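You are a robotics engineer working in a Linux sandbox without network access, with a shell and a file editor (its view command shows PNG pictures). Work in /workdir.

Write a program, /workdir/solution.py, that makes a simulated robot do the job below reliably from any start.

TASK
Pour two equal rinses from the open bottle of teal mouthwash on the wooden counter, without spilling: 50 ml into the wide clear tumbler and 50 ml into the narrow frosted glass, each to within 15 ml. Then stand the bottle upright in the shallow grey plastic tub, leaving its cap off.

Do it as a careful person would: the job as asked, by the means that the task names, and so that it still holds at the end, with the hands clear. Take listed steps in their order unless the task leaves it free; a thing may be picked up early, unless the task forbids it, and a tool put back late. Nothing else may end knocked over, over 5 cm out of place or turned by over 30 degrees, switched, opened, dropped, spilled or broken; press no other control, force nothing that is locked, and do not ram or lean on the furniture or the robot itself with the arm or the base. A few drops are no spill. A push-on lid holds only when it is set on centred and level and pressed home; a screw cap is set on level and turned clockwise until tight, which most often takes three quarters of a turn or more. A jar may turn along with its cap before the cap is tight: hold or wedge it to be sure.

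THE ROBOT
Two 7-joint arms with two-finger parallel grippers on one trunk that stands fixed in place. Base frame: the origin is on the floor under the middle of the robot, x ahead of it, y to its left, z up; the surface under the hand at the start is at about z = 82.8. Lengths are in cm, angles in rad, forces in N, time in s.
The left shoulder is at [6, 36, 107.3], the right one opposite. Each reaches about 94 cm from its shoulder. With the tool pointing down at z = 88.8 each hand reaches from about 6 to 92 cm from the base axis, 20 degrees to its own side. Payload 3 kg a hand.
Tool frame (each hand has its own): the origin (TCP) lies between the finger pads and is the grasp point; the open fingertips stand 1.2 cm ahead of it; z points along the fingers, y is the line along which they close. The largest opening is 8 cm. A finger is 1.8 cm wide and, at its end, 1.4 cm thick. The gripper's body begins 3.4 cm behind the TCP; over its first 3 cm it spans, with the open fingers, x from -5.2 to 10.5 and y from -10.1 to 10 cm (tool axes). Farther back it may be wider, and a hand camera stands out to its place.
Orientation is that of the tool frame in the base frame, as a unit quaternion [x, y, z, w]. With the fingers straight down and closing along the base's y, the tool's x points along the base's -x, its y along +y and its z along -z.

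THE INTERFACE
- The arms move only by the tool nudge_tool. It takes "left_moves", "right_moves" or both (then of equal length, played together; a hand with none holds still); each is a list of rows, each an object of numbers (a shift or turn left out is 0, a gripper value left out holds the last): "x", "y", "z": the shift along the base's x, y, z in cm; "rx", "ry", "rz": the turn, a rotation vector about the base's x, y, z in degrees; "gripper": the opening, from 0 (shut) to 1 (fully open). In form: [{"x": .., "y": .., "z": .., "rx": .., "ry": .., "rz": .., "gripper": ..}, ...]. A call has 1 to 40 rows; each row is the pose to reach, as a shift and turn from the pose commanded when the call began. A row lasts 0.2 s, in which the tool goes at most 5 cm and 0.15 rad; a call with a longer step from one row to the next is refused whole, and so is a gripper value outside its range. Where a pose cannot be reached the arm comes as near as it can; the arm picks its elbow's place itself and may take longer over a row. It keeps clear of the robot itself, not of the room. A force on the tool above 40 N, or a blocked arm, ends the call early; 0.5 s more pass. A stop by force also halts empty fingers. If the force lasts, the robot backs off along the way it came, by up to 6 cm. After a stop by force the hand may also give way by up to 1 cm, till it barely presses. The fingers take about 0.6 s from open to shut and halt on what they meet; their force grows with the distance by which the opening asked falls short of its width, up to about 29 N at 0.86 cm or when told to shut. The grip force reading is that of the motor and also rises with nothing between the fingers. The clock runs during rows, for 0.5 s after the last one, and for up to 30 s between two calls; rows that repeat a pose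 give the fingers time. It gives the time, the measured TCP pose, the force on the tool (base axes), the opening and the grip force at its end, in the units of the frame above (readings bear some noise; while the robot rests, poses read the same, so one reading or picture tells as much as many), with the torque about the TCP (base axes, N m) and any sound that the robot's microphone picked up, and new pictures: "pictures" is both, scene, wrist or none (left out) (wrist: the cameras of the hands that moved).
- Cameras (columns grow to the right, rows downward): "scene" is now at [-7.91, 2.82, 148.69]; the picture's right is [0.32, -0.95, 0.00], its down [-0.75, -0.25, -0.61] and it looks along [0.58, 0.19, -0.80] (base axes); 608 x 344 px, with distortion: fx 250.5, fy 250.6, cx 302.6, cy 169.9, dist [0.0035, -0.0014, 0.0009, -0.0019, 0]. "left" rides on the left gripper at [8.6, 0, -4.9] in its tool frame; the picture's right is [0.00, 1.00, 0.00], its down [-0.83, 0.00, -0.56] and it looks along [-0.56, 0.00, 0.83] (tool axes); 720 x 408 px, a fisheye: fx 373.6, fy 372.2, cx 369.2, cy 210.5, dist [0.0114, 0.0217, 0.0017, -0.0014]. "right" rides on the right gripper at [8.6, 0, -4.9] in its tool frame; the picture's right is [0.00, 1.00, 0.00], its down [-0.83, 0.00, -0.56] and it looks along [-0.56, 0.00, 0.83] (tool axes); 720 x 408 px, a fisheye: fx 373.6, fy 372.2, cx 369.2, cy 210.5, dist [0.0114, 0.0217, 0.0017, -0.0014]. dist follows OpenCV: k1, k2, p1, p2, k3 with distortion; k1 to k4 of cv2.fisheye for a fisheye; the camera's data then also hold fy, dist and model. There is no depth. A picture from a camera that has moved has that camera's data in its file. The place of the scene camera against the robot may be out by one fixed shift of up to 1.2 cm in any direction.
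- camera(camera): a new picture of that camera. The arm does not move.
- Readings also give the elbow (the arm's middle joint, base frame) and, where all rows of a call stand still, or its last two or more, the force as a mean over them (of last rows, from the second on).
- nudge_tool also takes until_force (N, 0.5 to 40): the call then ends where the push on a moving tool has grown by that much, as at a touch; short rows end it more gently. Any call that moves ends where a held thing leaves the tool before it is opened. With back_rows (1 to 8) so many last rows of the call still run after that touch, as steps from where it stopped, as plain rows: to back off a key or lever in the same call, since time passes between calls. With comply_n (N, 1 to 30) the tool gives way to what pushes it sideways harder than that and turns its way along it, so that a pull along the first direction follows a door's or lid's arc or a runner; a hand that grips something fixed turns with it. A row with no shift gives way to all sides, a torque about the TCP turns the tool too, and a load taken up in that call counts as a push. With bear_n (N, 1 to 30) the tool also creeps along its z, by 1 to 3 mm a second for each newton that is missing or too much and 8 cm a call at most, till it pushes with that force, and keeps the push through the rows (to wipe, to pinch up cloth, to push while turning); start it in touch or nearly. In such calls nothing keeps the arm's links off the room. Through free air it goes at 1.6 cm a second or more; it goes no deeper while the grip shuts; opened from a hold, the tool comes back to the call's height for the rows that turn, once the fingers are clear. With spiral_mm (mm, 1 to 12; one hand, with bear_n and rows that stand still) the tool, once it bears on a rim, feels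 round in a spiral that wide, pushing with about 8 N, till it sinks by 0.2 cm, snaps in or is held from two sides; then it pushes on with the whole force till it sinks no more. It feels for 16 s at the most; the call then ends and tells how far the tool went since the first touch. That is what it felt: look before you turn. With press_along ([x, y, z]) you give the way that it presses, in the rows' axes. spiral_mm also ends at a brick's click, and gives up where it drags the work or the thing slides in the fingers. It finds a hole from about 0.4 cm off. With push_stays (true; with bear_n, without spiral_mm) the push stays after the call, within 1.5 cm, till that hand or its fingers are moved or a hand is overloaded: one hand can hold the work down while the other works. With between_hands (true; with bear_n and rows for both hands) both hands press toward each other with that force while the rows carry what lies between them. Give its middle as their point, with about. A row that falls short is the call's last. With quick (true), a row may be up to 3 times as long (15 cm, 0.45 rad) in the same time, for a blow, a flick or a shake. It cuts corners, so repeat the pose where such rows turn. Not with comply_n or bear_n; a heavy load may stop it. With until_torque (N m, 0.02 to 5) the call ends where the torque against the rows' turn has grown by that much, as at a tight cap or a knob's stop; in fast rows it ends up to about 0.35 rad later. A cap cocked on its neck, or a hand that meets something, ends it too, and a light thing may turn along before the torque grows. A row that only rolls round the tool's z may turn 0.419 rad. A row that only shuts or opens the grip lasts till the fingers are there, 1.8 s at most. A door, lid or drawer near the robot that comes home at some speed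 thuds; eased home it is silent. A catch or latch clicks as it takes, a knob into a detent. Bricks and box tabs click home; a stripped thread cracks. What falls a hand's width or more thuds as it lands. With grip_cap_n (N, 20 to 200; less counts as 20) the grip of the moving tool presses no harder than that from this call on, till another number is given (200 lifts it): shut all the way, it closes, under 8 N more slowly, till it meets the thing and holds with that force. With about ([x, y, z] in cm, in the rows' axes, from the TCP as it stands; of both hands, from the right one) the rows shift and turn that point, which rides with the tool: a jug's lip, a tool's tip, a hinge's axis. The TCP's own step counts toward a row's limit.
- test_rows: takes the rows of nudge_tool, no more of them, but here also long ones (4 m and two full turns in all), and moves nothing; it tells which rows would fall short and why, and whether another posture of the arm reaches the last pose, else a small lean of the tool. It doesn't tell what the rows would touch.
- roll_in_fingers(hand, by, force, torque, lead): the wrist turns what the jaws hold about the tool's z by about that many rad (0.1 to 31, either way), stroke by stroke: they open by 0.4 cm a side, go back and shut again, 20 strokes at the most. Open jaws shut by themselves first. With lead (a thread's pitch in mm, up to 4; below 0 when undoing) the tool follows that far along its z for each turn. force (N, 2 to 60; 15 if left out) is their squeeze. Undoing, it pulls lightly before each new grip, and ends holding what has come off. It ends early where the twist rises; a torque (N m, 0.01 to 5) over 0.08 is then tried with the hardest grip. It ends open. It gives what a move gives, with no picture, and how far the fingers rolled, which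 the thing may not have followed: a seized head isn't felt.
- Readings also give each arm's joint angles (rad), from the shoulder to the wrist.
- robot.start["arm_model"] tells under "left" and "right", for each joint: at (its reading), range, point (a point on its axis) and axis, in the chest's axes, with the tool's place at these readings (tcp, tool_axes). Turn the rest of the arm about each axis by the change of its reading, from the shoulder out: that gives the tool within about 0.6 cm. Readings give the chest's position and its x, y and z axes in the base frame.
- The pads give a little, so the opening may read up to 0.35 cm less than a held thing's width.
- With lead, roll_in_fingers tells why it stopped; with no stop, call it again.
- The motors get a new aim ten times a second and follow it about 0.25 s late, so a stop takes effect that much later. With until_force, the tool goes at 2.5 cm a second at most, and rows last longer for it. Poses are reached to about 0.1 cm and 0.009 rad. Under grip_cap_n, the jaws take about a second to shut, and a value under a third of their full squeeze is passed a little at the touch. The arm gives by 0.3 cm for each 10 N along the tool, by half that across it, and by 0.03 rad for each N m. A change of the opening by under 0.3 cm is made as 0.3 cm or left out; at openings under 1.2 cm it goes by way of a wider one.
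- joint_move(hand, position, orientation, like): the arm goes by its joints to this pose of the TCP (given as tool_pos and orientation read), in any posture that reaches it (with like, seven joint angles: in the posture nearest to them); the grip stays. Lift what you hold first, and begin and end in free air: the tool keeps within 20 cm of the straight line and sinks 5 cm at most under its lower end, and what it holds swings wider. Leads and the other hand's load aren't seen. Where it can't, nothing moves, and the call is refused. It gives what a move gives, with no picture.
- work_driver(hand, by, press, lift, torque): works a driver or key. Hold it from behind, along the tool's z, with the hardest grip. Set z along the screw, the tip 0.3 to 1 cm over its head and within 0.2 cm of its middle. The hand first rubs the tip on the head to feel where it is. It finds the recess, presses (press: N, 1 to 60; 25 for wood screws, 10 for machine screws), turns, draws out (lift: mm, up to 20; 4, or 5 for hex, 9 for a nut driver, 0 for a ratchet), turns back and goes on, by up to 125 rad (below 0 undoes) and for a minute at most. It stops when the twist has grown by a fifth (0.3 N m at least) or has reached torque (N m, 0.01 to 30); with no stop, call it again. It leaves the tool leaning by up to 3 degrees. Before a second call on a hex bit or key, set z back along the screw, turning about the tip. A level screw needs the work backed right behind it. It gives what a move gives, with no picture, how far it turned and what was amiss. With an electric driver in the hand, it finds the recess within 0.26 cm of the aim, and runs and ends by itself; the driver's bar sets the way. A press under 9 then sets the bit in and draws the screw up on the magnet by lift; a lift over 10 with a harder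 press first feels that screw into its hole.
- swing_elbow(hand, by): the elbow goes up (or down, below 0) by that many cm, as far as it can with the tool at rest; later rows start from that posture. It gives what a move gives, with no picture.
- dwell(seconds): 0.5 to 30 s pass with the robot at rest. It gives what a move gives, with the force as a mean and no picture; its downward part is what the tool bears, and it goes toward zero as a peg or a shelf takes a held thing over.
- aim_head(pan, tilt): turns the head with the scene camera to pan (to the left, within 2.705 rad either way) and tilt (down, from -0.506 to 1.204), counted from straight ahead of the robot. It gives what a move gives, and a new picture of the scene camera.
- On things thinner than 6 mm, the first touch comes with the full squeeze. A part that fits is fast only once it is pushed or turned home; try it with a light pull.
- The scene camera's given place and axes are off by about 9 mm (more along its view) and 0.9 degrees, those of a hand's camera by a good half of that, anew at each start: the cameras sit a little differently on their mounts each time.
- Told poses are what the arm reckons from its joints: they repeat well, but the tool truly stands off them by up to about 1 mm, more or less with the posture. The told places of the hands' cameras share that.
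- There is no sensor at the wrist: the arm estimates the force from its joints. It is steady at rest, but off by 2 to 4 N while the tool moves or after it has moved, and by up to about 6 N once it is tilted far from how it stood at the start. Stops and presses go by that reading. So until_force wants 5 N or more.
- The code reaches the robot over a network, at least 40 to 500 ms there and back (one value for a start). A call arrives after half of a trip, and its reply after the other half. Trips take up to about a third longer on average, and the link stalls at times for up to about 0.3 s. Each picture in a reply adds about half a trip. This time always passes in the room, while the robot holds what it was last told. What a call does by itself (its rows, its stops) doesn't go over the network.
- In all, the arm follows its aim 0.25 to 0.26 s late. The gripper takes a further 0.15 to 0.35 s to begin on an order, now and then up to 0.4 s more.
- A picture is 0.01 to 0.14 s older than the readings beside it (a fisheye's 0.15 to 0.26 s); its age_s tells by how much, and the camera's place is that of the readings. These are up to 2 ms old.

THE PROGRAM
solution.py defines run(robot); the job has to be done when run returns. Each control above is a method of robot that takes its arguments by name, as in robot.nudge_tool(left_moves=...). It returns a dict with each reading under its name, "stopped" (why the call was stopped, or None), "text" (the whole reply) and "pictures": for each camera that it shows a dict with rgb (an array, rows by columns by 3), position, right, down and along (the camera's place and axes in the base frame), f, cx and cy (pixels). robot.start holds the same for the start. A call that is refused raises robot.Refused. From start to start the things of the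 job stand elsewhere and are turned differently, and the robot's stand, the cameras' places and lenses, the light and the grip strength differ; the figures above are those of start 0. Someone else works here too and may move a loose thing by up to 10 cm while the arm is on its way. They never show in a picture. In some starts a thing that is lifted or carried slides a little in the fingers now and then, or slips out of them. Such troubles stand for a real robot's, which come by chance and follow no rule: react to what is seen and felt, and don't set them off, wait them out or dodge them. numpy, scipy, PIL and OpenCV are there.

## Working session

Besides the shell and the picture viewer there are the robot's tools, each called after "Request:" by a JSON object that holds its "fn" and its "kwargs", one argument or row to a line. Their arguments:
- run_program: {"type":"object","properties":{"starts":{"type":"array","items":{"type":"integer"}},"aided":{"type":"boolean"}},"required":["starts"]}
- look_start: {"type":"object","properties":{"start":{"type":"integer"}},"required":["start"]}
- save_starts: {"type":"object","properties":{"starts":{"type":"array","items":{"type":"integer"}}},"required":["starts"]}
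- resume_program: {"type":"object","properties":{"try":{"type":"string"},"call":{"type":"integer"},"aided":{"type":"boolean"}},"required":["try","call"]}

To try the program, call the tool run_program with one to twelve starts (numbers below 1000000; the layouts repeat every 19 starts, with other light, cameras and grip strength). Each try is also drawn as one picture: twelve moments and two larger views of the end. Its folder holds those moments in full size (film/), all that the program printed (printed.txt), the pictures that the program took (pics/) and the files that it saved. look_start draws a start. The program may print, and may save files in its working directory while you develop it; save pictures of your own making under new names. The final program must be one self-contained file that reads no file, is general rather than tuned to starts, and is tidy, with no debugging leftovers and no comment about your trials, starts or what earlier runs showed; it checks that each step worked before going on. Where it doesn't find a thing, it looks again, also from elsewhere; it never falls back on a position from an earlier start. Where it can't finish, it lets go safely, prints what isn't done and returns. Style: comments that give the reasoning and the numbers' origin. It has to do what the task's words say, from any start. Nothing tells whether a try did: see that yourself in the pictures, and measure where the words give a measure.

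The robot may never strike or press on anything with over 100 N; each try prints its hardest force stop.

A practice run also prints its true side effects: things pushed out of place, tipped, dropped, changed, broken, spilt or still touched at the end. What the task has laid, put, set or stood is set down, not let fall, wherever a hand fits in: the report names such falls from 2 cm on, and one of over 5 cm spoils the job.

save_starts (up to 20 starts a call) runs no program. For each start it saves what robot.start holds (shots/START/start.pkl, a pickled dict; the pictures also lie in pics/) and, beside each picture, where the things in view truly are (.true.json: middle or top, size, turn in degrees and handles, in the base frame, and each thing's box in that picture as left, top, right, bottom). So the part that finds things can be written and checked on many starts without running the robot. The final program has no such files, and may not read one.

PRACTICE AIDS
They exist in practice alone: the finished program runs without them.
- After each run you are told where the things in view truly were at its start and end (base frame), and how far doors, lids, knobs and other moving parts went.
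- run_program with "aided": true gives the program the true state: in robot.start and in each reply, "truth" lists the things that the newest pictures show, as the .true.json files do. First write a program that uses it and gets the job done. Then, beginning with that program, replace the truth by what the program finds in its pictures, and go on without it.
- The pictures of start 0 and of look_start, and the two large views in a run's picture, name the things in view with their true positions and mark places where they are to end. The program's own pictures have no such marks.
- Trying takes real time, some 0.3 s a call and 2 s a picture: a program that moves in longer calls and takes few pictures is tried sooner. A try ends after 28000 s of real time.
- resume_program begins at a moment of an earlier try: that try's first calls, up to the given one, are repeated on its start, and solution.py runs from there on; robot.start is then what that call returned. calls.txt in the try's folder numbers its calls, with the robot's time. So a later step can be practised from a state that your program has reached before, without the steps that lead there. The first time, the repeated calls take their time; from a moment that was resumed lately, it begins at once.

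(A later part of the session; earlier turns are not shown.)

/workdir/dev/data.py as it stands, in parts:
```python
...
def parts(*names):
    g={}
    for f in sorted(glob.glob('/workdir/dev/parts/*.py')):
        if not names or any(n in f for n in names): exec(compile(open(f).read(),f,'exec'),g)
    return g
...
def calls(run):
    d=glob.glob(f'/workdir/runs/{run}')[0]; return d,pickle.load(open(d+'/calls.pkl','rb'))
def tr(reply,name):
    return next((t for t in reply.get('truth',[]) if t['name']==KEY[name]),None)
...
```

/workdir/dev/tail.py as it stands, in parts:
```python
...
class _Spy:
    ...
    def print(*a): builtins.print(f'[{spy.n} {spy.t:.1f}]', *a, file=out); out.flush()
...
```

```bash
cd /workdir/dev; cat parts/70_job.py; cat tail.py
```

```text
# ---------------------------------------------------------------------------- the job

def parking(hand):
    """Out to the side and 37 cm over the counter, where the arm is in no one's way."""
    return pose((38, 52 * SIDE[hand], 120), tool_axes(180.0, 90.0))


def survey_poses(hand):
    """Four views from 35 cm over the counter.  The wrist turns by 135 degrees between them,
    which sets the errors of the camera's mount apart from those of the things' places."""
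    s = SIDE[hand]
    return [pose((x, s * y - 4, z), tool_axes(180.0 + s * swing, pitch))
            for x, y, z, swing, pitch in ((67, 18, 119, -85, 82), (54, 17, 116, -35, 82),
                                          (49, 0, 121, 0, 85), (58, -8, 117, 50, 82))]


class Hold:
    """The bottle in a hand, meant for these steps.  first and seen are its slides from the place
    that this style of grip gives it, as the hand's camera saw them at first and last."""

    # After sliding by 2.5 cm the pads would be off the flat faces.  A step is begun only up to the
    # first of these, and broken off at the second, which leaves room for the way to a new grip.
    WORN, SPENT = 0.7, 1.4

    def __init__(self, hand, style, steps, seen):
        self.hand, self.style, self.steps = hand, style, steps
        self.first = self.seen = seen
        self.first_grip = self.grip()

    def grip(self):
        """The tool's pose in the bottle's frame.  At first the bottle stood centred between the
        pads, so only the shift along its wide side was real, and the rest is the camera's error."""
        return np.linalg.inv(displaced(np.eye(4), self.seen - self.first * [0, 1, 1, 1])) @ GRIPS[self.style]

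    def slid(self):
        return norm(place_of(self.grip()) - place_of(self.first_grip))

    def track(self, view, tool, content):
        bottle = tool @ np.linalg.inv(GRIPS[self.style])
        seen, score = fit_collar(view, bottle, self.seen, (-0.6, 1.8), (-0.12, 0.12), (-1.38, 0.3))
        if score > 0.2:
            upright = tilt_of(displaced(bottle, seen)) < ENTRY_TILT + 10
            self.seen = fit_lean(view, bottle, seen, FLASK_FLOOR + content / FLASK_SECTION) if upright else seen
        else:
            print(f'collar unseen {score:.2f}')


class Job:
    def __init__(self, robot):
        self.arms = Arms(robot)
        self.todo = [*RINSES, 'tub']
        self.poured = dict.fromkeys(RINSES, 0.0)
        self.room = self.hold = self.filled = None
        self.marks = {}             # how well each (hand, style of grip, step) can be done
        self.mishaps = Counter()    # how often each (hand, style of grip) has gone wrong
        self.tried = None           # the last of those that was tried

    # ------------------------------------------------------------------------ going places

    def limb(self, hand):
        return Limb(hand, self.arms.opening(hand), None if hand in self.free_hands() else self.hold.grip())

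    def balls(self, hand):
        return self.limb(hand).balls(self.arms.tool(hand))

    def travel(self, hand, goal, then=(), rest=0):
        """Go to the goal through free air, if the arm can also go on from there through the
        poses in then, and back.  Returns whether it went."""
        onward = [through(goal, [*then, *then[-2::-1], goal], spin=16.0)] if len(then) else []
        for path in routes(self.room, self.limb(hand), self.arms.tool(hand), goal, self.balls(OTHER[hand])):
            if self.arms.reaches(hand, np.concatenate([path] + onward)):
                self.arms.follow(hand, path, rest)
                return True
        return False

    def park(self, hand):
        if norm(place_of(self.arms.tool(hand)) - place_of(parking(hand))) < 2:
            return
        for _ in range(3):
            if self.travel(hand, parking(hand)):
                return
            self.arms.move(hand, [shifted(self.arms.tool(hand), 5 * UP)])
        raise Setback(f'the {hand} arm finds no way out')

    # ------------------------------------------------------------------------ looking

    def tour(self):
        """Pictures of the whole counter, from both hands in turn."""
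        views = []
        for hand in ('right', 'left'):
            for tool in survey_poses(hand):
                self.arms.move(hand, [tool], rest=1)
                views.append(self.arms.look(hand))
            self.arms.move(hand, [parking(hand)])
        return views

    def closer_views(self, name):
        """Up to four pictures of where a thing is thought to be, from well apart, by the free hands."""
        views, seen_from = [], []
        for hand in self.free_hands():
            others = self.balls(OTHER[hand])
            for _, tool in viewpoints(self.room, hand, name, 50, others, others)[:150]:
                fresh = all(norm(place_of(tool) - place) > 16 for place in seen_from)
                if len(views) < 4 and fresh and self.travel(hand, tool, rest=1):
                    views.append(self.arms.look(hand))
                    seen_from.append(place_of(tool))
            self.park(hand)
        return views

    def survey(self):
        """Find the things, the room and the cameras' true mounts, and see how full the bottle is."""
        views = [self.arms.view(hand) for hand in SIDE]
        self.arms.move('left', [parking('left')])
        views += self.tour()
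        calibrate(views, search_counter(views, 1.2)[0], self.arms.mounts)
        for attempt in range(3):
            things, scores = search_counter(views, 0.3)
            calibrate(views, things, self.arms.mounts)
            self.room = Room(views, things)
            weakest = min(scores, key=scores.get)
            if scores[weakest] > 0.55:
                break
            if attempt == 2:
                raise Unfinished(f'the {weakest} was not found')
            views += self.closer_views(weakest)
        yaw, level = read_bottle(views, things['bottle'].place)
        things['bottle'] = things['bottle']._replace(yaw=yaw)
        self.filled = (level - FLASK_FLOOR) * FLASK_SECTION

    def find_again(self, name):
        """Look for a thing that is not where it was; it may have been moved by 10 cm."""
        things = self.room.things
        for _ in range(2):
            views = self.closer_views(name)
            thing, score = search_near(views, name, things[name], 13) if views else (None, 0)
            if score > 0.5:
                if name == 'bottle':
                    thing = thing._replace(yaw=read_bottle(views, thing.place)[0])
                things[name] = thing
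                self.marks.clear()
                return
            if score > 0.3:
                things[name] = thing
        raise Unfinished(f'the {name} no longer stands where it was, and was not found near there')

    def locate(self, name, view):
        """Make sure that a thing still stands where it did, and correct its place.  The picture is
        from just over it and places it to 0.2 cm.  Part of a rim may be hidden, but not of the collar."""
        thing = self.room.things[name]
        place, score = sight(view, name, thing, 2.0)
        print(f'locate {name} {np.round(place - thing.place, 2)} {score:.2f}')
        if score < (0.6 if name == 'bottle' else 0.4) or norm(place - thing.place) > 1.3:
            raise Missing(name)
        self.room.things[name] = thing._replace(place=place)

    def track(self, view=None):
        """See how the bottle sits in the fingers; returns the picture."""
        hand = self.hold.hand
        if self.arms.opening(hand) < 1.0:
            raise Missing('bottle', 'in the fingers any more')
        view = view or self.arms.look(hand)
        self.hold.track(view, self.arms.tool(hand), self.content())
        return view

    def held_bottle(self):
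        return self.arms.tool(self.hold.hand) @ np.linalg.inv(self.hold.grip())

    # ------------------------------------------------------------------------ choosing hands

    def content(self):
        return self.filled - sum(self.poured.values())

    def ways(self, hand, grip, step):
        if step == 'tub':
            return tub_stands(self.room, hand, grip)
        remains = self.filled - RINSE * (RINSES.index(step) + 1)
        return pours(self.room, hand, grip, step, remains)

    def prospects(self):
        """For each hand and style of grip, the steps that it does well from now on without a
        new grip, and a mark for them.  Well is a mark of 1.2, or as good as any other's."""
        options = list(itertools.product(SIDE, range(len(GRIPS))))
        for (hand, style), step in itertools.product(options, self.todo):
            if (hand, style, step) not in self.marks:
                ways = self.ways(hand, GRIPS[style], step)
                self.marks[hand, style, step] = ways[0][0] if ways else -np.inf
        best = {step: max(self.marks[(*option, step)] for option in options) for step in self.todo}
        if best[self.todo[0]] == -np.inf:
            raise Unfinished(f'neither arm reaches the {self.todo[0]}')
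        prospects = {}
        for option in options:
            marks = {step: self.marks[(*option, step)] for step in self.todo}
            steps = list(itertools.takewhile(lambda step: marks[step] > min(1.2, best[step] - 0.25), self.todo))
            # The less steep grip lies deeper on the flask, so it wins a tie.
            worth = sum(1 + marks[step] / 4 for step in steps) - 0.2 * option[1] - 2 * self.mishaps[option]
            prospects[option] = steps, worth
        return prospects

    # ------------------------------------------------------------------------ taking and setting down

    def take(self):
        """Take the bottle with the hand and grip that get farthest, and lift it."""
        bottle = self.room.things['bottle']
        ends = pose(bottle.place, about(2, bottle.yaw + np.array([0.0, 180.0])))
        options = []
        for (hand, style), (steps, worth) in self.prospects().items():
            for mark, end in ranked(rate_stands(self.room, hand, GRIPS[style], ends), ends):
                options.append((worth + 2.5 * min(mark, 1.4) + mark / 4, hand, style, steps, end))
        for _, hand, style, steps, end in sorted(options, key=lambda option: -option[0]):
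            self.tried = hand, style
            self.park(OTHER[hand])
            if abs(self.arms.opening(hand) - OPEN) > 0.3:
                self.arms.set_fingers(hand, OPEN)
            grip = GRIPS[style]
            if self.travel(hand, end @ shifted(grip, BACK_OFF), [end @ grip, end @ shifted(grip, LIFT)], rest=1):
                return self.grasp(hand, style, steps, end)
        raise Unfinished('neither hand can get at the bottle')

    def grasp(self, hand, style, steps, bottle):
        arms, grip = self.arms, GRIPS[style]
        self.locate('bottle', arms.look(hand))
        bottle = pose(self.room.things['bottle'].place, axes_of(bottle))
        arms.move(hand, [bottle @ shifted(grip, share * BACK_OFF) for share in (0.85, 0)], step=1.5)
        arms.set_fingers(hand, 0)
        seen, score = fit_collar(arms.look(hand), arms.tool(hand) @ np.linalg.inv(grip), np.zeros(4),
                                 (-0.9, 0.9), (-0.3, 0.3), (-0.4, 0.7))
        print(f'gripped {hand} {style} {steps} {arms.opening(hand)} {np.round(seen, 2)} {score:.2f}')
        # The pads give, so the opening reads up to 0.35 cm less than the flask's thickness.
        if abs(arms.opening(hand) - (HELD - 0.15)) > 0.4 or score < 0.2 or abs(seen[0]) > 0.8:
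            self.let_go(hand, bottle @ shifted(grip, BACK_OFF))
            raise Setback('the fingers did not close on the bottle\'s flat faces')
        self.hold = Hold(hand, style, steps, seen)
        arms.follow(hand, shifted(arms.tool(hand), np.multiply.outer([0.04, 0.12, 0.25, 0.45, 0.7, 1], LIFT)))

    def let_go(self, hand, clear):
        """Open the fingers and draw them off the standing bottle, to the pose clear."""
        self.hold = None
        self.arms.set_fingers(hand, OPEN)
        self.arms.move(hand, [clear], step=1.5, rest=1)

    def set_down(self, bottle):
        """Lower the bottle from LIFT over this pose until it stands, let go, and see that it stands."""
        arms, hand = self.arms, self.hold.hand
        # It is felt down from above the tub's rim; the arm stops 0.25 s late, so it ends slowly.
        self.track()
        arms.move(hand, [shifted(bottle, height * UP) @ self.hold.grip() for height in (11, 3.8)], step=3.0)
        self.track()
        for height, step in ((0.7, 0.5), (-1.8, 0.2), (-1.8, 0.2)):
            met = arms.feel(hand, shifted(bottle, height * UP) @ self.hold.grip(), step)
            self.track()
            foot = place_of(self.held_bottle()) - place_of(bottle)
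            print(f'set down {met} {np.round(foot, 2)} {np.round(self.hold.seen - self.hold.first, 2)}')
            if met and not 0.7 < foot[2] < 1.6:
                break
        if not met or foot[2] > 0.7:
            arms.move(hand, [shifted(arms.tool(hand), LIFT - foot[2] * UP)], step=3.0)
            raise Setback('the bottle met something on its way down' if met else 'the bottle met no floor')
        self.room.things['bottle'] = Thing(np.r_[(place_of(bottle) + foot)[:2], TOP], azimuth_of(bottle[:3, 0]))
        self.let_go(hand, shifted(arms.tool(hand), axes_of(bottle) @ BACK_OFF))
        self.locate('bottle', arms.look(hand))

    def go_over(self, stands):
        """Carry the bottle to LIFT over the first of these poses that the arm reaches; returns it."""
        grip = self.hold.grip()
        for _, bottle in stands[:6]:
            then = [bottle @ grip, bottle @ shifted(grip, BACK_OFF)]
            if self.travel(self.hold.hand, shifted(bottle, LIFT) @ grip, then):
                return bottle
        return None

    def stand_aside(self, takers):
        """Stand the bottle on free wood, where one of the takers (hand, style, worth) can get at it."""
        hand, grip = self.hold.hand, self.hold.grip()
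        self.park(OTHER[hand])
        now = self.arms.tool(hand)
        spots = self.room.free_spots()
        spot, yaw = grid(range(len(spots)), range(0, 360, 15))
        bottles = pose(spots[spot.astype(int)], about(2, yaw))
        # A near place is preferred, the more so if the bottle has slid; a cm counts like two degrees.
        effort = norm(place_of(bottles) - place_of(now)) + np.abs(wrap(yaw - yaw_and_lean(now)[0])) / 2
        marks = rate_stands(self.room, hand, grip, bottles) - effort * (1 + 3 * self.hold.slid()) / 150
        best = np.argsort(-marks)[:400]
        bottles, marks = bottles[best], marks[best]
        if takers:
            ends = [bottles, bottles @ pose(0 * UP, about(2, 180.0))]
            marks = marks + np.max([rate_stands(self.room, taker, GRIPS[style], end) + worth
                                    for taker, style, worth in takers for end in ends], 0)
        bottle = self.go_over(ranked(marks, bottles))
        if bottle is None:
            raise Setback('no place was reached to stand the bottle')
        self.set_down(bottle)

    # ------------------------------------------------------------------------ the steps

    def pour(self, name):
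        """Work on a glass's rinse, with the other hand's camera on the glass from 30 degrees above
        the level; returns False if this hold cannot get at it."""
        hand, watcher = self.hold.hand, OTHER[self.hold.hand]
        self.park(watcher)
        tried = []
        for _, way in self.ways(hand, self.hold.grip(), name):
            if len(tried) == 5 or any(abs(wrap(way.azimuth - azimuth)) < 15 for azimuth in tried):
                continue
            tried.append(way.azimuth)
            last = tilt_for(self.content() + self.poured[name] - RINSE, way.roll) + 6
            tools = way.tools(self.room, self.hold.grip(), tilts_between(ENTRY_TILT, last))
            if not self.travel(hand, tools[0], tools[1:], rest=1):
                continue
            self.locate(name, self.track())
            if self.hold.slid() > Hold.WORN:
                return True
            limb = self.limb(hand)
            options = viewpoints(self.room, watcher, name, 30, limb.balls(tools), limb.balls(tools[-4:]))
            if any(self.travel(watcher, tool) for _, tool in options[:8]):
                self.fill(way)
                return True
        return False

    def fill(self, way):
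        """Pour, and top up, until the glass holds its rinse or the bottle needs a new grip."""
        name = way.name
        for _ in range(3):
            self.locate(name, self.track())
            if self.hold.slid() > Hold.SPENT:
                return
            try:
                self.dose(way)
            finally:
                self.arms.follow(self.hold.hand, self.tipping(way, ENTRY_TILT))
            print(f'The {name} holds {self.poured[name]:.0f} ml.')
            if self.poured[name] > RINSE - 6:
                self.todo.remove(name)
                return
        raise Unfinished(f'the level in the {name} does not rise to a rinse')

    def tipping(self, way, tilt, spin=8.0):
        """The holding hand's path to this tilt, with the lip over the glass all the way."""
        tilts = tilts_between(tilt_of(self.held_bottle()), tilt, 0.9 * spin)[1:]
        return through(self.arms.tool(self.hold.hand), way.tools(self.room, self.hold.grip(), tilts), spin=spin)

    def dose(self, way):
        """Tip the bottle bit by bit, by what the other hand's camera reads in the glass.  The flow
        dies away in about 3 s at each tilt, so the glass is bound for what it holds plus 3 s of the
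        present flow.  Keeping that just over a rinse is safe however late a reply comes."""
        arms, name, hand = self.arms, way.name, self.hold.hand
        content = self.content()
        onset, enough = (tilt_for(content - out, way.roll) for out in (0, RINSE - self.poured[name]))
        per_degree = 20 / (tilt_for(content - 20, way.roll) - onset)
        # The tilt is known to about 3 degrees.  The last bit goes slowly, lest a wave run out.
        tilt = onset - 4
        arms.follow(hand, self.tipping(way, tilt - 8))
        gauge = Gauge(name, self.room.things[name].place, arms.look(OTHER[hand]), self.poured[name])
        times, levels = [arms.reading['time_s']], [self.poured[name]]
        for _ in range(30):
            own, watching = arms.follow_in_view(hand, self.tipping(way, tilt, 3.0))
            self.poured[name] = gauge.read(watching)
            times.append(arms.reading['time_s'])
            levels.append(self.poured[name])
            flow = max(np.polyfit(times[-3:], levels[-3:], 1)[0], 0)
            print(f'{name} tilt {tilt:.1f} (onset {onset:.1f}) level {levels[-1]:.1f} flow {flow:.1f} zero {gauge.debug[1]:.2f} slid {self.hold.slid():.2f}')
            # From a picture until the bottle is tipped back takes nearly as long as a round of this loop.
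            if levels[-1] + flow * (times[-1] - times[-2]) > RINSE - 1:
                break
            self.track(own)
            tilt += np.clip(0.5 * (RINSE + 7 - levels[-1] - 3 * flow) / per_degree, -2, 2)
            if tilt > enough + 10 or self.hold.slid() > Hold.SPENT:
                break
        arms.follow(hand, self.tipping(way, tilt - 12), rest=3)
        self.poured[name] = gauge.read(arms.look(OTHER[hand]))

    def put_in_tub(self):
        """Stand the bottle in the tub; returns False if this hold cannot get at it."""
        hand, grip, tub = self.hold.hand, self.hold.grip(), self.room.things['tub']
        self.park(OTHER[hand])
        # Right over the tub the bottle would hide it, so the hand first looks from 14 cm beside it.
        beside = 14 * heading(tub.yaw + 90)
        beside *= np.copysign(1, beside @ (place_of(self.arms.tool(hand)) - tub.place))
        for side, (_, bottle) in itertools.product((1, -1), self.ways(hand, grip, 'tub')[:3]):
            then = [shifted(bottle, LIFT) @ grip, bottle @ grip]
            if self.travel(hand, shifted(bottle, LIFT + side * beside) @ grip, then, rest=1):
                self.locate('tub', self.track())
                break
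        bottle = self.go_over(self.ways(hand, self.hold.grip(), 'tub'))
        if bottle is None:
            return False
        self.set_down(bottle)
        self.locate('tub', self.arms.look(hand))
        return True

    def advance(self):
        """Do the next thing that brings the job on."""
        if not self.hold:
            # A standing bottle whose middle is 1.5 cm within the tub's rim can only be in the tub.
            things = self.room.things
            if self.todo == ['tub'] and gap_to('tub', things['tub'], things['bottle'].place + UP) < -1.5:
                return self.todo.clear()
            return self.take()
        self.track()
        hold, step = self.hold, self.todo[0]
        print(f'advance {step} {hold.steps} slid {hold.slid():.2f} {np.round(hold.seen - hold.first, 2)}')
        # The way into the tub is no longer than that to a new grip.
        if step not in hold.steps or hold.slid() > Hold.WORN and step != 'tub':
            self.stand_aside([(*option, worth) for option, (steps, worth) in self.prospects().items() if steps])
        elif not (self.put_in_tub() if step == 'tub' else self.pour(step)):
            self.marks[hold.hand, hold.style, step] = -np.inf
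            hold.steps = []

    def recover(self, setback):
        """Look for what was missed, or else for what the hand was bound for."""
        if isinstance(setback, Missing):
            name = setback.name
        else:
            name = self.todo[0] if self.hold else 'bottle'
            self.mishaps[self.tried] += 1
        if self.hold and name == 'bottle':
            hand, self.hold = self.hold.hand, None
            self.room.things['bottle'] = Thing(np.r_[place_of(self.arms.tool(hand))[:2], TOP], 0.0)
            self.arms.set_fingers(hand, OPEN)
        self.withdraw()
        self.find_again(name)

    def free_hands(self):
        return [hand for hand in SIDE if not (self.hold and self.hold.hand == hand)]

    def withdraw(self):
        for hand in self.free_hands():
            self.park(hand)

    def work(self):
        self.survey()
        setbacks, pending = 0, None
        for _ in range(60):
            try:
                if pending:
                    self.recover(pending)
                pending = None
                self.advance()
            except Setback as setback:
                print(f'Setback: {setback}.')
                setbacks, pending = setbacks + 1, pending if isinstance(pending, Missing) else setback
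            if not self.todo or setbacks > 8:
                break
        if self.todo:
            raise Unfinished('there were too many setbacks')

    def leave(self):
        """Stand the bottle somewhere if it is still held, and take the hands away."""
        if self.hold:
            self.stand_aside([])
        self.withdraw()


def run(robot):
    job = Job(robot)
    for part in (job.work, job.leave):
        try:
            part()
        except (Unfinished, Setback, robot.Refused) as reason:
            print(f'Stopped: {reason}.')
    for step in job.todo:
        print('Not done: ' + ('the bottle is not in the tub.' if step == 'tub' else f'the rinse in the {step}.'))
    for name in RINSES:
        if job.poured[name] > RINSE + 15:
            print(f'Not done right: the {name} holds too much.')


# ---- dev tail: logs calls, never part of the final program
import pickle as _pk, sys as _sys, traceback as _tb, time as _tm
_run = run
class _Spy:
    def __init__(s, r): s._r = r; s.log = []; s.start = r.start; s.Refused = r.Refused; s.n = 0; s.t = 0
    def __getattr__(s, k):
        f = getattr(s._r, k)
        def g(**kw):
            r = f(**kw); s.n += 1; s.t = r.get('time_s', s.t)
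            d = {a: b for a, b in r.items() if a != 'pictures'}
            j = _J[0]; who = []; fr = _sys._getframe(1)
            while fr and len(who) < 7: who.append(fr.f_code.co_name); fr = fr.f_back
            st = dict(todo=list(j.todo), things=j.room and {n: tuple(t) for n, t in j.room.things.items()}, mounts={h: m.copy() for h, m in j.arms.mounts.items()},
                      hold=j.hold and dict(j.hold.__dict__, grip=j.hold.grip()), tools={h: j.arms.tool(h) for h in SIDE}, poured=dict(j.poured), filled=j.filled)
            s.log.append((s.n, k, {a: (len(b) if isinstance(b, list) else b) for a, b in kw.items()}, d, st, who))
            if k == 'test_rows' and 'every row' not in r['text']: print('   TEST', r['text'][r['text'].find('('):][:130])
            if r.get('stopped'): print('   STOP', r['stopped'][:80])
            return r
        return g
_J = [None]; _init = Job.__init__
def _i(s, r): _J[0] = s; _init(s, r)
Job.__init__ = _i
def inspect(j):
    for name in ('tumbler', 'glass'):
        got = 0
        for hand in sorted(SIDE, key=lambda h: -SIDE[h] * j.room.things[name].place[1]):
            others = j.balls(OTHER[hand]); seen = []
            for _, tool in viewpoints(j.room, hand, name, 14, others, others, (17, 22, 28))[:60]:
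                if got < INSPECT and all(norm(place_of(tool) - p) > 12 for p in seen) and j.travel(hand, tool, rest=1):
                    j.arms.look(hand); got += 1; seen.append(place_of(tool)); print('inspect', name, hand)
            j.park(hand)
    v = j.closer_views('bottle'); p = j.room.things['bottle'].place + TUB_FLOOR * UP
    if v: left = (read_bottle(v, p)[1] - FLASK_FLOOR) * FLASK_SECTION; print('left in bottle', len(v), round(left), 'gone', round(j.filled - left))
INSPECT = 1
def run(robot):
    global print
    spy = _Spy(robot); out = open('log.txt', 'w'); import builtins
    def print(*a): builtins.print(f'[{spy.n} {spy.t:.1f}]', *a, file=out); out.flush()
    try:
        _run(spy); t = spy.t
        if INSPECT and not _J[0].hold: inspect(_J[0])
    except Exception: _tb.print_exc(file=out); builtins.print('CRASH', _tb.format_exc()[-300:])
    finally:
        j = _J[0]; builtins.print('todo', j.todo, {k: round(v) for k, v in j.poured.items()}, 'filled', j.filled and round(j.filled), 't', spy.t)
        _pk.dump(spy.log, open('calls.pkl', 'wb')); out.close()
```

```bash
cd /workdir/dev; cat data.py; cat t21.py; ls /workdir /workdir/tries 2>/dev/null | head -120
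```

```text
import pickle,glob,numpy as np,sys
sys.path.insert(0,'/workdir/dev')
KEY={'bottle':'mouthwash bottle','tumbler':'rinsing cup','glass':'toothbrush glass','tub':'drip tub'}
def parts(*names):
    g={}
    for f in sorted(glob.glob('/workdir/dev/parts/*.py')):
        if not names or any(n in f for n in names): exec(compile(open(f).read(),f,'exec'),g)
    return g
def sets(pat='007_*'):
    for d in sorted(glob.glob('/workdir/runs/'+pat)):
        log=pickle.load(open(d+'/log.pkl','rb')); T=log[7][4]
        yield d.split('_')[-1],log,{k:(np.array(T[v]['centre'][:2]+[82.8]),T[v]['yaw']+(90 if k=='tub' else 0)) for k,v in KEY.items()}

def start_pics(s):
    from lib import load_cam
    d=glob.glob(f'/workdir/runs/007_{s}')[0]; out=[]
    for h in('left','right'):
        c=load_cam(f'{d}/pics/000_{h}.png'); out.append((h,dict(c.d,rgb=c.rgb)))
    return out
def layout_room(G,s,things=None):
    base,L=pickle.load(open('/workdir/dev/layouts.pkl','rb')); o,T=L[s]
    r=G['Room'].__new__(G['Room']); r.things={k:G['Thing'](*v) for k,v in (things or T).items()}
    r.front,r.wall,r.basin,r.clutter=base['front']+o[0],base['wall']+o[0],base['basin']+o[1],base['clutter']
    r.sheet=G['Sheet'](np.array([20,-75])+o,np.array([21,-74])+o,.5); return r
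def calls(run):
    d=glob.glob(f'/workdir/runs/{run}')[0]; return d,pickle.load(open(d+'/calls.pkl','rb'))
def tr(reply,name):
    return next((t for t in reply.get('truth',[]) if t['name']==KEY[name]),None)
def pic(G,d,n,hand,mounts):
    from lib import load_cam
    c=load_cam(f'{d}/pics/{n:03d}_{hand}.png'); return G['View'](dict(c.d,rgb=c.rgb),mounts[hand])
def pics_of(d,L):
    """call number -> {hand: png}, by the order of the calls that gave pictures"""
    files=sorted(f for f in glob.glob(d+'/pics/*.png') if not f.split('/')[-1].startswith('000'))
    groups={}
    for f in files: groups.setdefault(f.split('/')[-1][:3],{})[f.split('_')[-1][:-4]]=f
    ns=[n for n,k,kw,r,st,who in L if k=='camera' or kw.get('pictures')]
    return dict(zip(ns,groups.values()))
def view(G,f,mounts):
    from lib import load_cam
    c=load_cam(f); return G['View'](dict(c.d,rgb=c.rgb),mounts[f.split('_')[-1][:-4]])
# replay the in-hand tracker against the truth
from data import *
import time
G=parts(); globals().update(G)
V='-v' in sys.argv
for run in [a for a in sys.argv[1:] if a!='-v']:
  for d in sorted(glob.glob('/workdir/runs/'+run)):
    d,L=calls(d.split('/')[-1]); P=pics_of(d,L); H=None; E=[]
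    for i,(n,k,kw,r,st,who) in enumerate(L[:-1]):
        hold=L[i+1][4]['hold']
        if not hold or n not in P or hold['hand'] not in P[n]: continue
        h=hold['hand']; v=view(G,P[n][h],st['mounts']); t=time.time()
        tool=pose(r[h+'_tool_pos'],Rotation.from_quat(r[h+'_orientation']).as_matrix()) if h+'_tool_pos' in r else st['tools'][h]
        B0=tool@np.linalg.inv(GRIPS[hold['style']]); content=st['filled']-sum(st['poured'].values())
        if 'grasp' in who[:2]: seen,sc=fit_collar(v,B0,np.zeros(4),(-.9,.9),(-.3,.3),(-.4,.7)); H=Hold(h,hold['style'],[],seen)
        else:
            sc=fit_collar(v,B0,H.seen,(-0.6,1.8),(-.12,.12),(-1.38,.3))[1]; t=time.time()
            try: H.track(v,tool,max(content,90))
            except Setback as e: print(n,e)
        b=tr(r,'bottle')
        if not b: continue
        B=tool@np.linalg.inv(H.grip()); e=(carry(B,7.3*UP[None])[0]-b['centre'])@axes_of(tool); de=np.degrees(np.arccos(B[2,2]))-b['tilt']
        E.append((norm(e),de,sc))
        if V or norm(e)>.4 or abs(de)>3.5: print(n,'err',e.round(2),'tilt',b['tilt'],'%.1f'%de,H.seen.round(2),'slid %.2f score %.2f %.2fs'%(H.slid(),sc,time.time()-t))
    E=np.array(E); print(d,len(E),'pos rms %.2f max %.2f lean rms %.1f max %.1f score min %.2f'%(np.sqrt((E[:,0]**2).mean()),E[:,0].max(),np.sqrt((E[:,1]**2).mean()),np.abs(E[:,1]).max(),E[:,2].min()))
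/workdir:
dev
pics
runs
shots
solution.py
start0
```

```bash
cd /workdir/runs; ls -d 011*; for s in 0 2 10; do echo "== $s"; grep -v 'tilt .*onset' 011_start$s/log.txt | head -40; done
```

```text
011_start0
011_start1
011_start10
011_start11
011_start14
011_start2
011_start4
011_start5
011_start6
011_start7
011_start8
011_start9
== 0
[24 58.2] locate bottle [0.04 0.03 0.  ] 0.97
[27 62.0] gripped left 0 ['tumbler', 'glass', 'tub'] 4.14 [-0.02 -0.08  0.18  0.  ] 0.66
[28 64.2]    STOP stopped in row 6 (left hand): the held thing left the tool; the commanded pose i
[28 64.2] Setback: the bottle is not in the fingers any more.
[54 111.3] locate bottle [0.1  0.08 0.  ] 0.97
[57 115.1] gripped left 0 ['tumbler', 'glass', 'tub'] 4.14 [-0.01 -0.05  0.24  0.  ] 0.65
[59 117.3] advance tumbler ['tumbler', 'glass', 'tub'] slid 0.04 [0.01 0.02 0.01 0.5 ]
[62 120.8] locate tumbler [-0.02 -0.08  0.  ] 0.96
[65 125.9] locate tumbler [-0.05  0.04  0.  ] 0.94
[78 141.5] The tumbler holds 41 ml.
[79 141.5] locate tumbler [0.   0.01 0.  ] 0.97
[91 155.8] The tumbler holds 49 ml.
[92 155.8] advance glass ['tumbler', 'glass', 'tub'] slid 0.08 [ 0.05 -0.05 -0.04  0.  ]
[97 163.7] locate glass [-0.08 -0.01  0.  ] 0.84
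[100 168.9] locate glass [ 0.03 -0.    0.  ] 0.88
[114 188.1] The glass holds 43 ml.
[115 188.1] locate glass [-0.03 -0.08  0.  ] 0.87
[128 204.1] The glass holds 51 ml.
[129 204.1] advance tub ['tumbler', 'glass', 'tub'] slid 0.10 [-0.02 -0.02 -0.07  1.  ]
[134 210.8] locate tub [ 0.12 -0.18  0.  ] 0.86
[141 216.8] set down False [-2.03 -0.72  0.97] [ 0.31  0.01 -0.86  3.5 ]
[142 218.9]    STOP stopped in row 6 (left hand): the force on the tool changed by as much as was as
[143 218.9] set down True [-3.77 -1.37  0.9 ] [ 3.2e-01 -1.0e-02 -9.3e-01  1.5e+01]
[144 220.6]    STOP stopped in row 3 (left hand): the force on the tool changed by as much as was as
[145 220.6] set down True [-3.23 -1.21  0.62] [ 3.6e-01 -1.0e-02 -9.2e-01  1.5e+01]
[148 224.2] locate bottle [2.17 0.73 0.  ] 0.76
[148 224.2] Setback: the bottle is not where it was.
[168 262.0] inspect tumbler left
[173 271.3] inspect glass left
[190 299.3] left in bottle 4 125 gone 71
== 2
[24 57.6] locate bottle [ 0.04 -0.21  0.  ] 0.97
[27 61.2] gripped right 1 [] 4.07 [-0.07 -0.08  0.14  0.  ] 0.72
[29 63.2] advance tumbler [] slid 0.21 [ 0.3  -0.05  0.03  1.5 ]
[37 77.8] set down False [0.07 0.01 0.67] [ 1.    0.   -0.37  5.5 ]
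[38 80.1]    STOP stopped in row 7 (right hand): the force on the tool changed by as much as was a
[39 80.1] set down True [0.02 0.02 0.11] [ 0.94  0.   -0.36  5.5 ]
[42 83.2] locate bottle [ 0.   -0.07  0.  ] 0.95
[48 93.6] locate bottle [-0.32  0.11  0.  ] 0.98
[51 97.2] gripped left 0 ['tumbler', 'glass', 'tub'] 4.12 [ 0.02 -0.24  0.35  0.  ] 0.57
[52 99.2]    STOP stopped in row 6 (left hand): the held thing left the tool; the commanded pose i
[52 99.2] Setback: the bottle is not in the fingers any more.
[74 134.9] locate bottle [ 0.02 -0.08  0.  ] 0.97
[77 139.3] gripped left 0 ['tumbler', 'glass', 'tub'] 4.12 [-0.01 -0.17  0.25  0.  ] 0.59
[79 141.3] advance tumbler ['tumbler', 'glass', 'tub'] slid 0.05 [-0.08 -0.   -0.01 -0.5 ]
[83 149.3] locate tumbler [ 0.2  -0.05  0.  ] 0.96
[86 154.4] locate tumbler [-0.07  0.02  0.  ] 0.97
[97 167.7] The tumbler holds 29 ml.
[98 167.7] locate tumbler [ 0.01 -0.08  0.  ] 0.97
[112 182.9] The tumbler holds 50 ml.
[113 182.9] advance glass ['tumbler', 'glass', 'tub'] slid 0.19 [-0.46  0.16  0.1  -5.  ]
[118 189.9] locate glass [0.11 0.01 0.  ] 0.82
[121 193.6] locate glass [-0.02 -0.03  0.  ] 0.87
[137 211.9] The glass holds 43 ml.
[138 211.9] locate glass [0.   0.04 0.  ] 0.87
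[152 227.6] The glass holds 54 ml.
[153 227.6] advance tub ['tumbler', 'glass', 'tub'] slid 0.18 [-0.43  0.13 -0.02 -6.  ]
[158 234.5] locate tub [-0.02  0.12  0.  ] 0.82
[165 241.1] set down False [-0.12 -0.04  0.85] [-0.49  0.16 -0.63 -9.  ]
[166 243.5]    STOP stopped in row 8 (left hand): the force on the tool changed by as much as was as
[167 243.5] set down True [-0.12 -0.07  0.05] [-0.42  0.16 -0.64 -8.  ]
[170 247.6] locate bottle [ 0.27 -0.07  0.  ] 0.89
[171 247.6] locate tub [-0.05 -0.17  0.  ] 0.92
[176 258.4] inspect tumbler left
[181 266.7] inspect glass left
[197 291.2] left in bottle 4 117 gone 74
== 10
[23 61.2] locate bottle [-0.05  0.1   0.  ] 0.98
[26 65.4] gripped right 0 ['tumbler'] 4.16 [0.03 0.03 0.01 0.  ] 0.72
[28 67.8] advance tumbler ['tumbler'] slid 0.33 [ 0.01  0.   -0.35  1.  ]
[31 71.1] locate tumbler [-0.11  0.13  0.  ] 0.96
[34 76.0] locate tumbler [-0.03  0.04  0.  ] 0.96
[49 97.3] The tumbler holds 48 ml.
[50 97.3] advance glass ['tumbler'] slid 0.44 [-0.09  0.   -0.29  4.5 ]
[59 109.1] set down False [-0.01  0.08  0.56] [-0.04 -0.01 -0.89 -1.  ]
[60 111.4]    STOP stopped in row 6 (right hand): the force on the tool changed by as much as was a
[61 111.4] set down True [0.02 0.06 0.06] [-0.04  0.02 -0.83 -1.  ]
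[64 115.5] locate bottle [ 0.07 -0.19  0.  ] 0.98
[70 126.3] locate bottle [ 0.04 -0.02  0.  ] 0.97
[73 130.5] gripped left 0 ['glass'] 4.14 [0.09 0.21 0.08 0.  ] 0.47
[74 132.9]    STOP stopped in row 6 (left hand): the held thing left the tool; the commanded pose i
[74 132.9] Setback: the bottle is not in the fingers any more.
[93 169.2] locate bottle [-0.07  0.05  0.  ] 0.97
[96 173.7] gripped left 0 ['glass'] 4.14 [0.04 0.19 0.12 0.  ] 0.45
[98 176.1] advance glass ['glass'] slid 0.07 [-0.01  0.05  0.    0.5 ]
[99 176.1]    TEST (row 6: joint 7 at its end (1 is at the shoulder); short by 0.8 cm and 0.157 rad; another posture of the arm reaches the last pose
[100 176.1]    TEST (row 6: joint 7 at its end (1 is at the shoulder); short by 0.8 cm and 0.157 rad; another posture of the arm reaches the last pose
[101 176.1]    TEST (row 6: joint 7 at its end (1 is at the shoulder); short by 1.0 cm and 0.175 rad; another posture of the arm reaches the last pose
[102 176.1]    TEST (row 6: joint 7 at its end (1 is at the shoulder); short by 1.0 cm and 0.175 rad; another posture of the arm reaches the last pose
[103 176.1] advance glass [] slid 0.07 [-0.02  0.04  0.    0.5 ]
[110 185.7] set down False [-0.03 -0.09  0.74] [ 0.09 -0.05 -0.45  1.5 ]
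[111 188.2]    STOP stopped in row 6 (left hand): the force on the tool changed by as much as was as
[112 188.2] set down True [ 0.03 -0.06  0.06] [ 0.04 -0.04 -0.46  1.5 ]
[115 192.1] locate bottle [ 0.11 -0.2   0.  ] 0.96
[118 195.6] locate bottle [-0.01  0.04  0.  ] 0.95
[121 199.8] gripped left 1 ['glass'] 4.05 [0.12 0.2  0.16 0.  ] 0.37
[123 202.3] advance glass ['glass'] slid 0.15 [-0.07  0.    0.09  0.5 ]
[127 211.3] locate glass [-0.04  0.07  0.  ] 0.53
[130 215.9] locate glass [ 0.05 -0.03  0.  ] 0.53
[147 239.7] The glass holds 45 ml.
[148 239.7] advance tub ['glass'] slid 0.16 [-0.03 -0.11  0.07  0.5 ]
[157 250.4] set down False [0.08 0.03 0.88] [-0.13 -0.22  0.16 -0.5 ]
[158 253.1]    STOP stopped in row 7 (left hand): the force on the tool changed by as much as was as
[159 253.1] set down True [0.04 0.15 0.16] [-0.06 -0.16  0.14 -1.  ]
[162 257.1] locate bottle [-0.09  0.04  0.  ] 0.95
[167 267.2] locate bottle [0.04 0.04 0.  ] 0.96
[170 271.5] gripped right 0 ['tub'] 4.12 [0.   0.   0.05 0.  ] 0.57
```

```bash
cd /workdir/dev; cat > t31.py <<'E'
from data import *
G=parts(); globals().update(G)
for s in sys.argv[2:]:
    d,L=calls(f'{sys.argv[1]}_start{s}')
    for i,(n,k,kw,r,st,who) in enumerate(L):
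        if 'left the tool' in (r.get('stopped') or ''):
            print('== start',s)
            for n,k,kw,r,st,who in L[i-4:i+3]:
                b=tr(r,'bottle'); h='left'
                print(n,k,kw,who[1:4],r.get('time_s'),r.get(h+'_tool_pos'),r.get(h+'_gripper_width'),r.get(h+'_grasp_force'),r.get(h+'_force'),b and (b['centre'],b['tilt'],b['yaw']))
            print(L[i][3]['text'][:600])
E
python t31.py 011 0 2 10; ls /workdir/runs/011_start0; 
```

```text
== start 0
24 camera {'camera': 'left'} ['grasp', 'take', 'advance'] None None None None None ([62.1, -20.9, 90.1], 0, -1.0)
25 nudge_tool {'left_moves': 6} ['follow', 'move', 'grasp'] 60.2 [60.91, -20.89, 91.38] 6.4 0.0 [2.4, 0.5, 3.8] ([62.1, -20.9, 90.1], 0, -1.0)
26 nudge_tool {'left_moves': 1} ['set_fingers', 'grasp', 'take'] 62.0 [60.94, -20.92, 91.37] 4.14 29.5 [2.6, -0.3, 2.6] ([62.1, -21.0, 90.1], 0, -1.0)
27 camera {'camera': 'left'} ['grasp', 'take', 'advance'] None None None None None ([62.1, -21.0, 90.1], 0, -1.0)
28 nudge_tool {'left_moves': 6} ['follow', 'grasp', 'take'] 64.2 [60.98, -20.83, 103.7] 0.0 21.1 [3.1, 1.3, 2.4] ([62.1, -21.0, 90.1], 0, -1.0)
29 nudge_tool {'left_moves': 1} ['set_fingers', 'recover', 'work'] 65.7 [60.97, -20.85, 103.71] 6.37 0.1 [2.9, 0.9, 2.2] ([62.1, -21.0, 90.1], 0, -1.0)
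30 test_rows {'left_moves': 25} ['travel', 'park', 'withdraw'] None None None None None ([62.1, -21.0, 90.1], 0, -1.0)
time_s: 64.2
left_tool_pos: [60.98, -20.83, 103.7]
left_orientation: [0.924, -0.004, 0.382, 0.002]
left_force: [3.1, 1.3, 2.4]
left_wrist_torque: [-0.14, 0.3, 0.03]
left_gripper_width: 0.0
left_grasp_force: 21.1
left_joint angles: [1.236, 0.642, -0.471, 1.499, -0.574, 0.614, -1.827]
left_elbow: [17.69, 13.8, 128.19]
right_tool_pos: [38.08, -51.92, 120.03]
right_orientation: [0.003, 1.0, -0.001, 0.001]
right_force: [0.2, -0.4, 0.0]
right_wrist_torque: [-0.15, 0.02, 0.04]
right_gripper_width: 8.0
right_grasp_force: 0.1
right_joint angles: [0.002, -0.686, -0.337, 2.335, -0.215, 1.464, -0.236]
rig
== start 2
48 camera {'camera': 'left'} ['grasp', 'take', 'advance'] None None None None None ([67.4, -11.3, 90.1], 0, 75.0)
49 nudge_tool {'left_moves': 6} ['follow', 'move', 'grasp'] 95.5 [67.55, -9.87, 91.36] 6.41 0.0 [0.7, 2.4, -0.1] ([67.4, -11.3, 90.1], 0, 75.0)
50 nudge_tool {'left_moves': 1} ['set_fingers', 'grasp', 'take'] 97.2 [67.57, -9.9, 91.35] 4.12 42.2 [0.9, 1.7, -0.7] ([67.2, -11.2, 90.1], 1, 75.0)
51 camera {'camera': 'left'} ['grasp', 'take', 'advance'] None None None None None ([67.2, -11.2, 90.1], 1, 75.0)
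52 nudge_tool {'left_moves': 6} ['follow', 'grasp', 'take'] 99.2 [67.54, -9.84, 103.6] 1.42 0.0 [1.1, 0.5, -0.4] ([67.3, -11.3, 90.1], 0, 75.0)
53 nudge_tool {'left_moves': 1} ['set_fingers', 'recover', 'work'] 100.4 [67.54, -9.88, 103.63] 6.35 0.1 [2.3, 0.8, -0.1] ([67.3, -11.3, 90.1], 0, 75.0)
54 test_rows {'left_moves': 16} ['travel', 'park', 'withdraw'] None None None None None ([67.3, -11.3, 90.1], 0, 75.0)
time_s: 99.2
left_tool_pos: [67.54, -9.84, 103.6]
left_orientation: [-0.563, 0.733, -0.235, -0.302]
left_force: [1.1, 0.5, -0.4]
left_wrist_torque: [-0.17, 0.09, -0.12]
left_gripper_width: 1.42
left_grasp_force: 0.0
left_joint angles: [0.559, 0.656, -0.094, 1.333, 0.929, 1.14, 1.393]
left_elbow: [28.31, 23.0, 127.29]
right_tool_pos: [38.0, -51.98, 119.96]
right_orientation: [0.001, 1.0, 0.0, -0.003]
right_force: [-2.0, 0.9, -1.7]
right_wrist_torque: [-0.17, -0.18, -0.06]
right_gripper_width: 6.43
right_grasp_force: 0.0
right_joint angles: [0.391, -0.813, -0.59, 2.316, -0.415, 1.555, -0.03]
rig
== start 10
70 camera {'camera': 'left'} ['grasp', 'take', 'advance'] None None None None None ([63.6, -3.9, 90.1], 0, 105.0)
71 nudge_tool {'left_moves': 6} ['follow', 'move', 'grasp'] 128.6 [63.38, -2.52, 91.37] 6.4 0.2 [0.4, 0.0, 0.5] ([63.6, -3.9, 90.1], 0, 105.0)
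72 nudge_tool {'left_moves': 1} ['set_fingers', 'grasp', 'take'] 130.5 [63.36, -2.51, 91.36] 4.14 40.0 [0.1, 0.1, 0.3] ([63.7, -3.9, 90.1], 1, 105.0)
73 camera {'camera': 'left'} ['grasp', 'take', 'advance'] None None None None None ([63.7, -3.9, 90.1], 1, 105.0)
74 nudge_tool {'left_moves': 6} ['follow', 'grasp', 'take'] 132.9 [63.31, -2.57, 102.74] 0.0 2.4 [0.1, -0.1, -0.7] ([63.8, -3.9, 90.1], 0, 105.0)
75 nudge_tool {'left_moves': 1} ['set_fingers', 'recover', 'work'] 134.7 [63.31, -2.59, 102.76] 6.38 0.1 [0.1, -0.2, -0.4] ([63.8, -3.9, 90.1], 0, 105.0)
76 test_rows {'left_moves': 16} ['travel', 'park', 'withdraw'] None None None None None ([63.8, -3.9, 90.1], 0, 105.0)
time_s: 132.9
left_tool_pos: [63.31, -2.57, 102.74]
left_orientation: [0.731, -0.563, 0.307, 0.233]
left_force: [0.1, -0.1, -0.7]
left_wrist_torque: [-0.09, -0.2, 0.06]
left_gripper_width: 0.0
left_grasp_force: 2.4
left_joint angles: [0.604, 0.305, -0.068, 1.93, 1.147, 0.59, 1.482]
left_elbow: [20.6, 26.59, 135.01]
right_tool_pos: [38.02, -52.0, 119.99]
right_orientation: [0.0, 1.0, 0.001, -0.001]
right_force: [2.7, -0.9, -2.1]
right_wrist_torque: [0.06, 0.35, -0.22]
right_gripper_width: 6.43
right_grasp_force: 0.0
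right_joint angles: [0.194, -0.737, -0.471, 2.327, -0.309, 1.501, -0.143]
right
calls.pkl
calls.txt
film
film.png
log.txt
pics
printed.txt
solution.py
```

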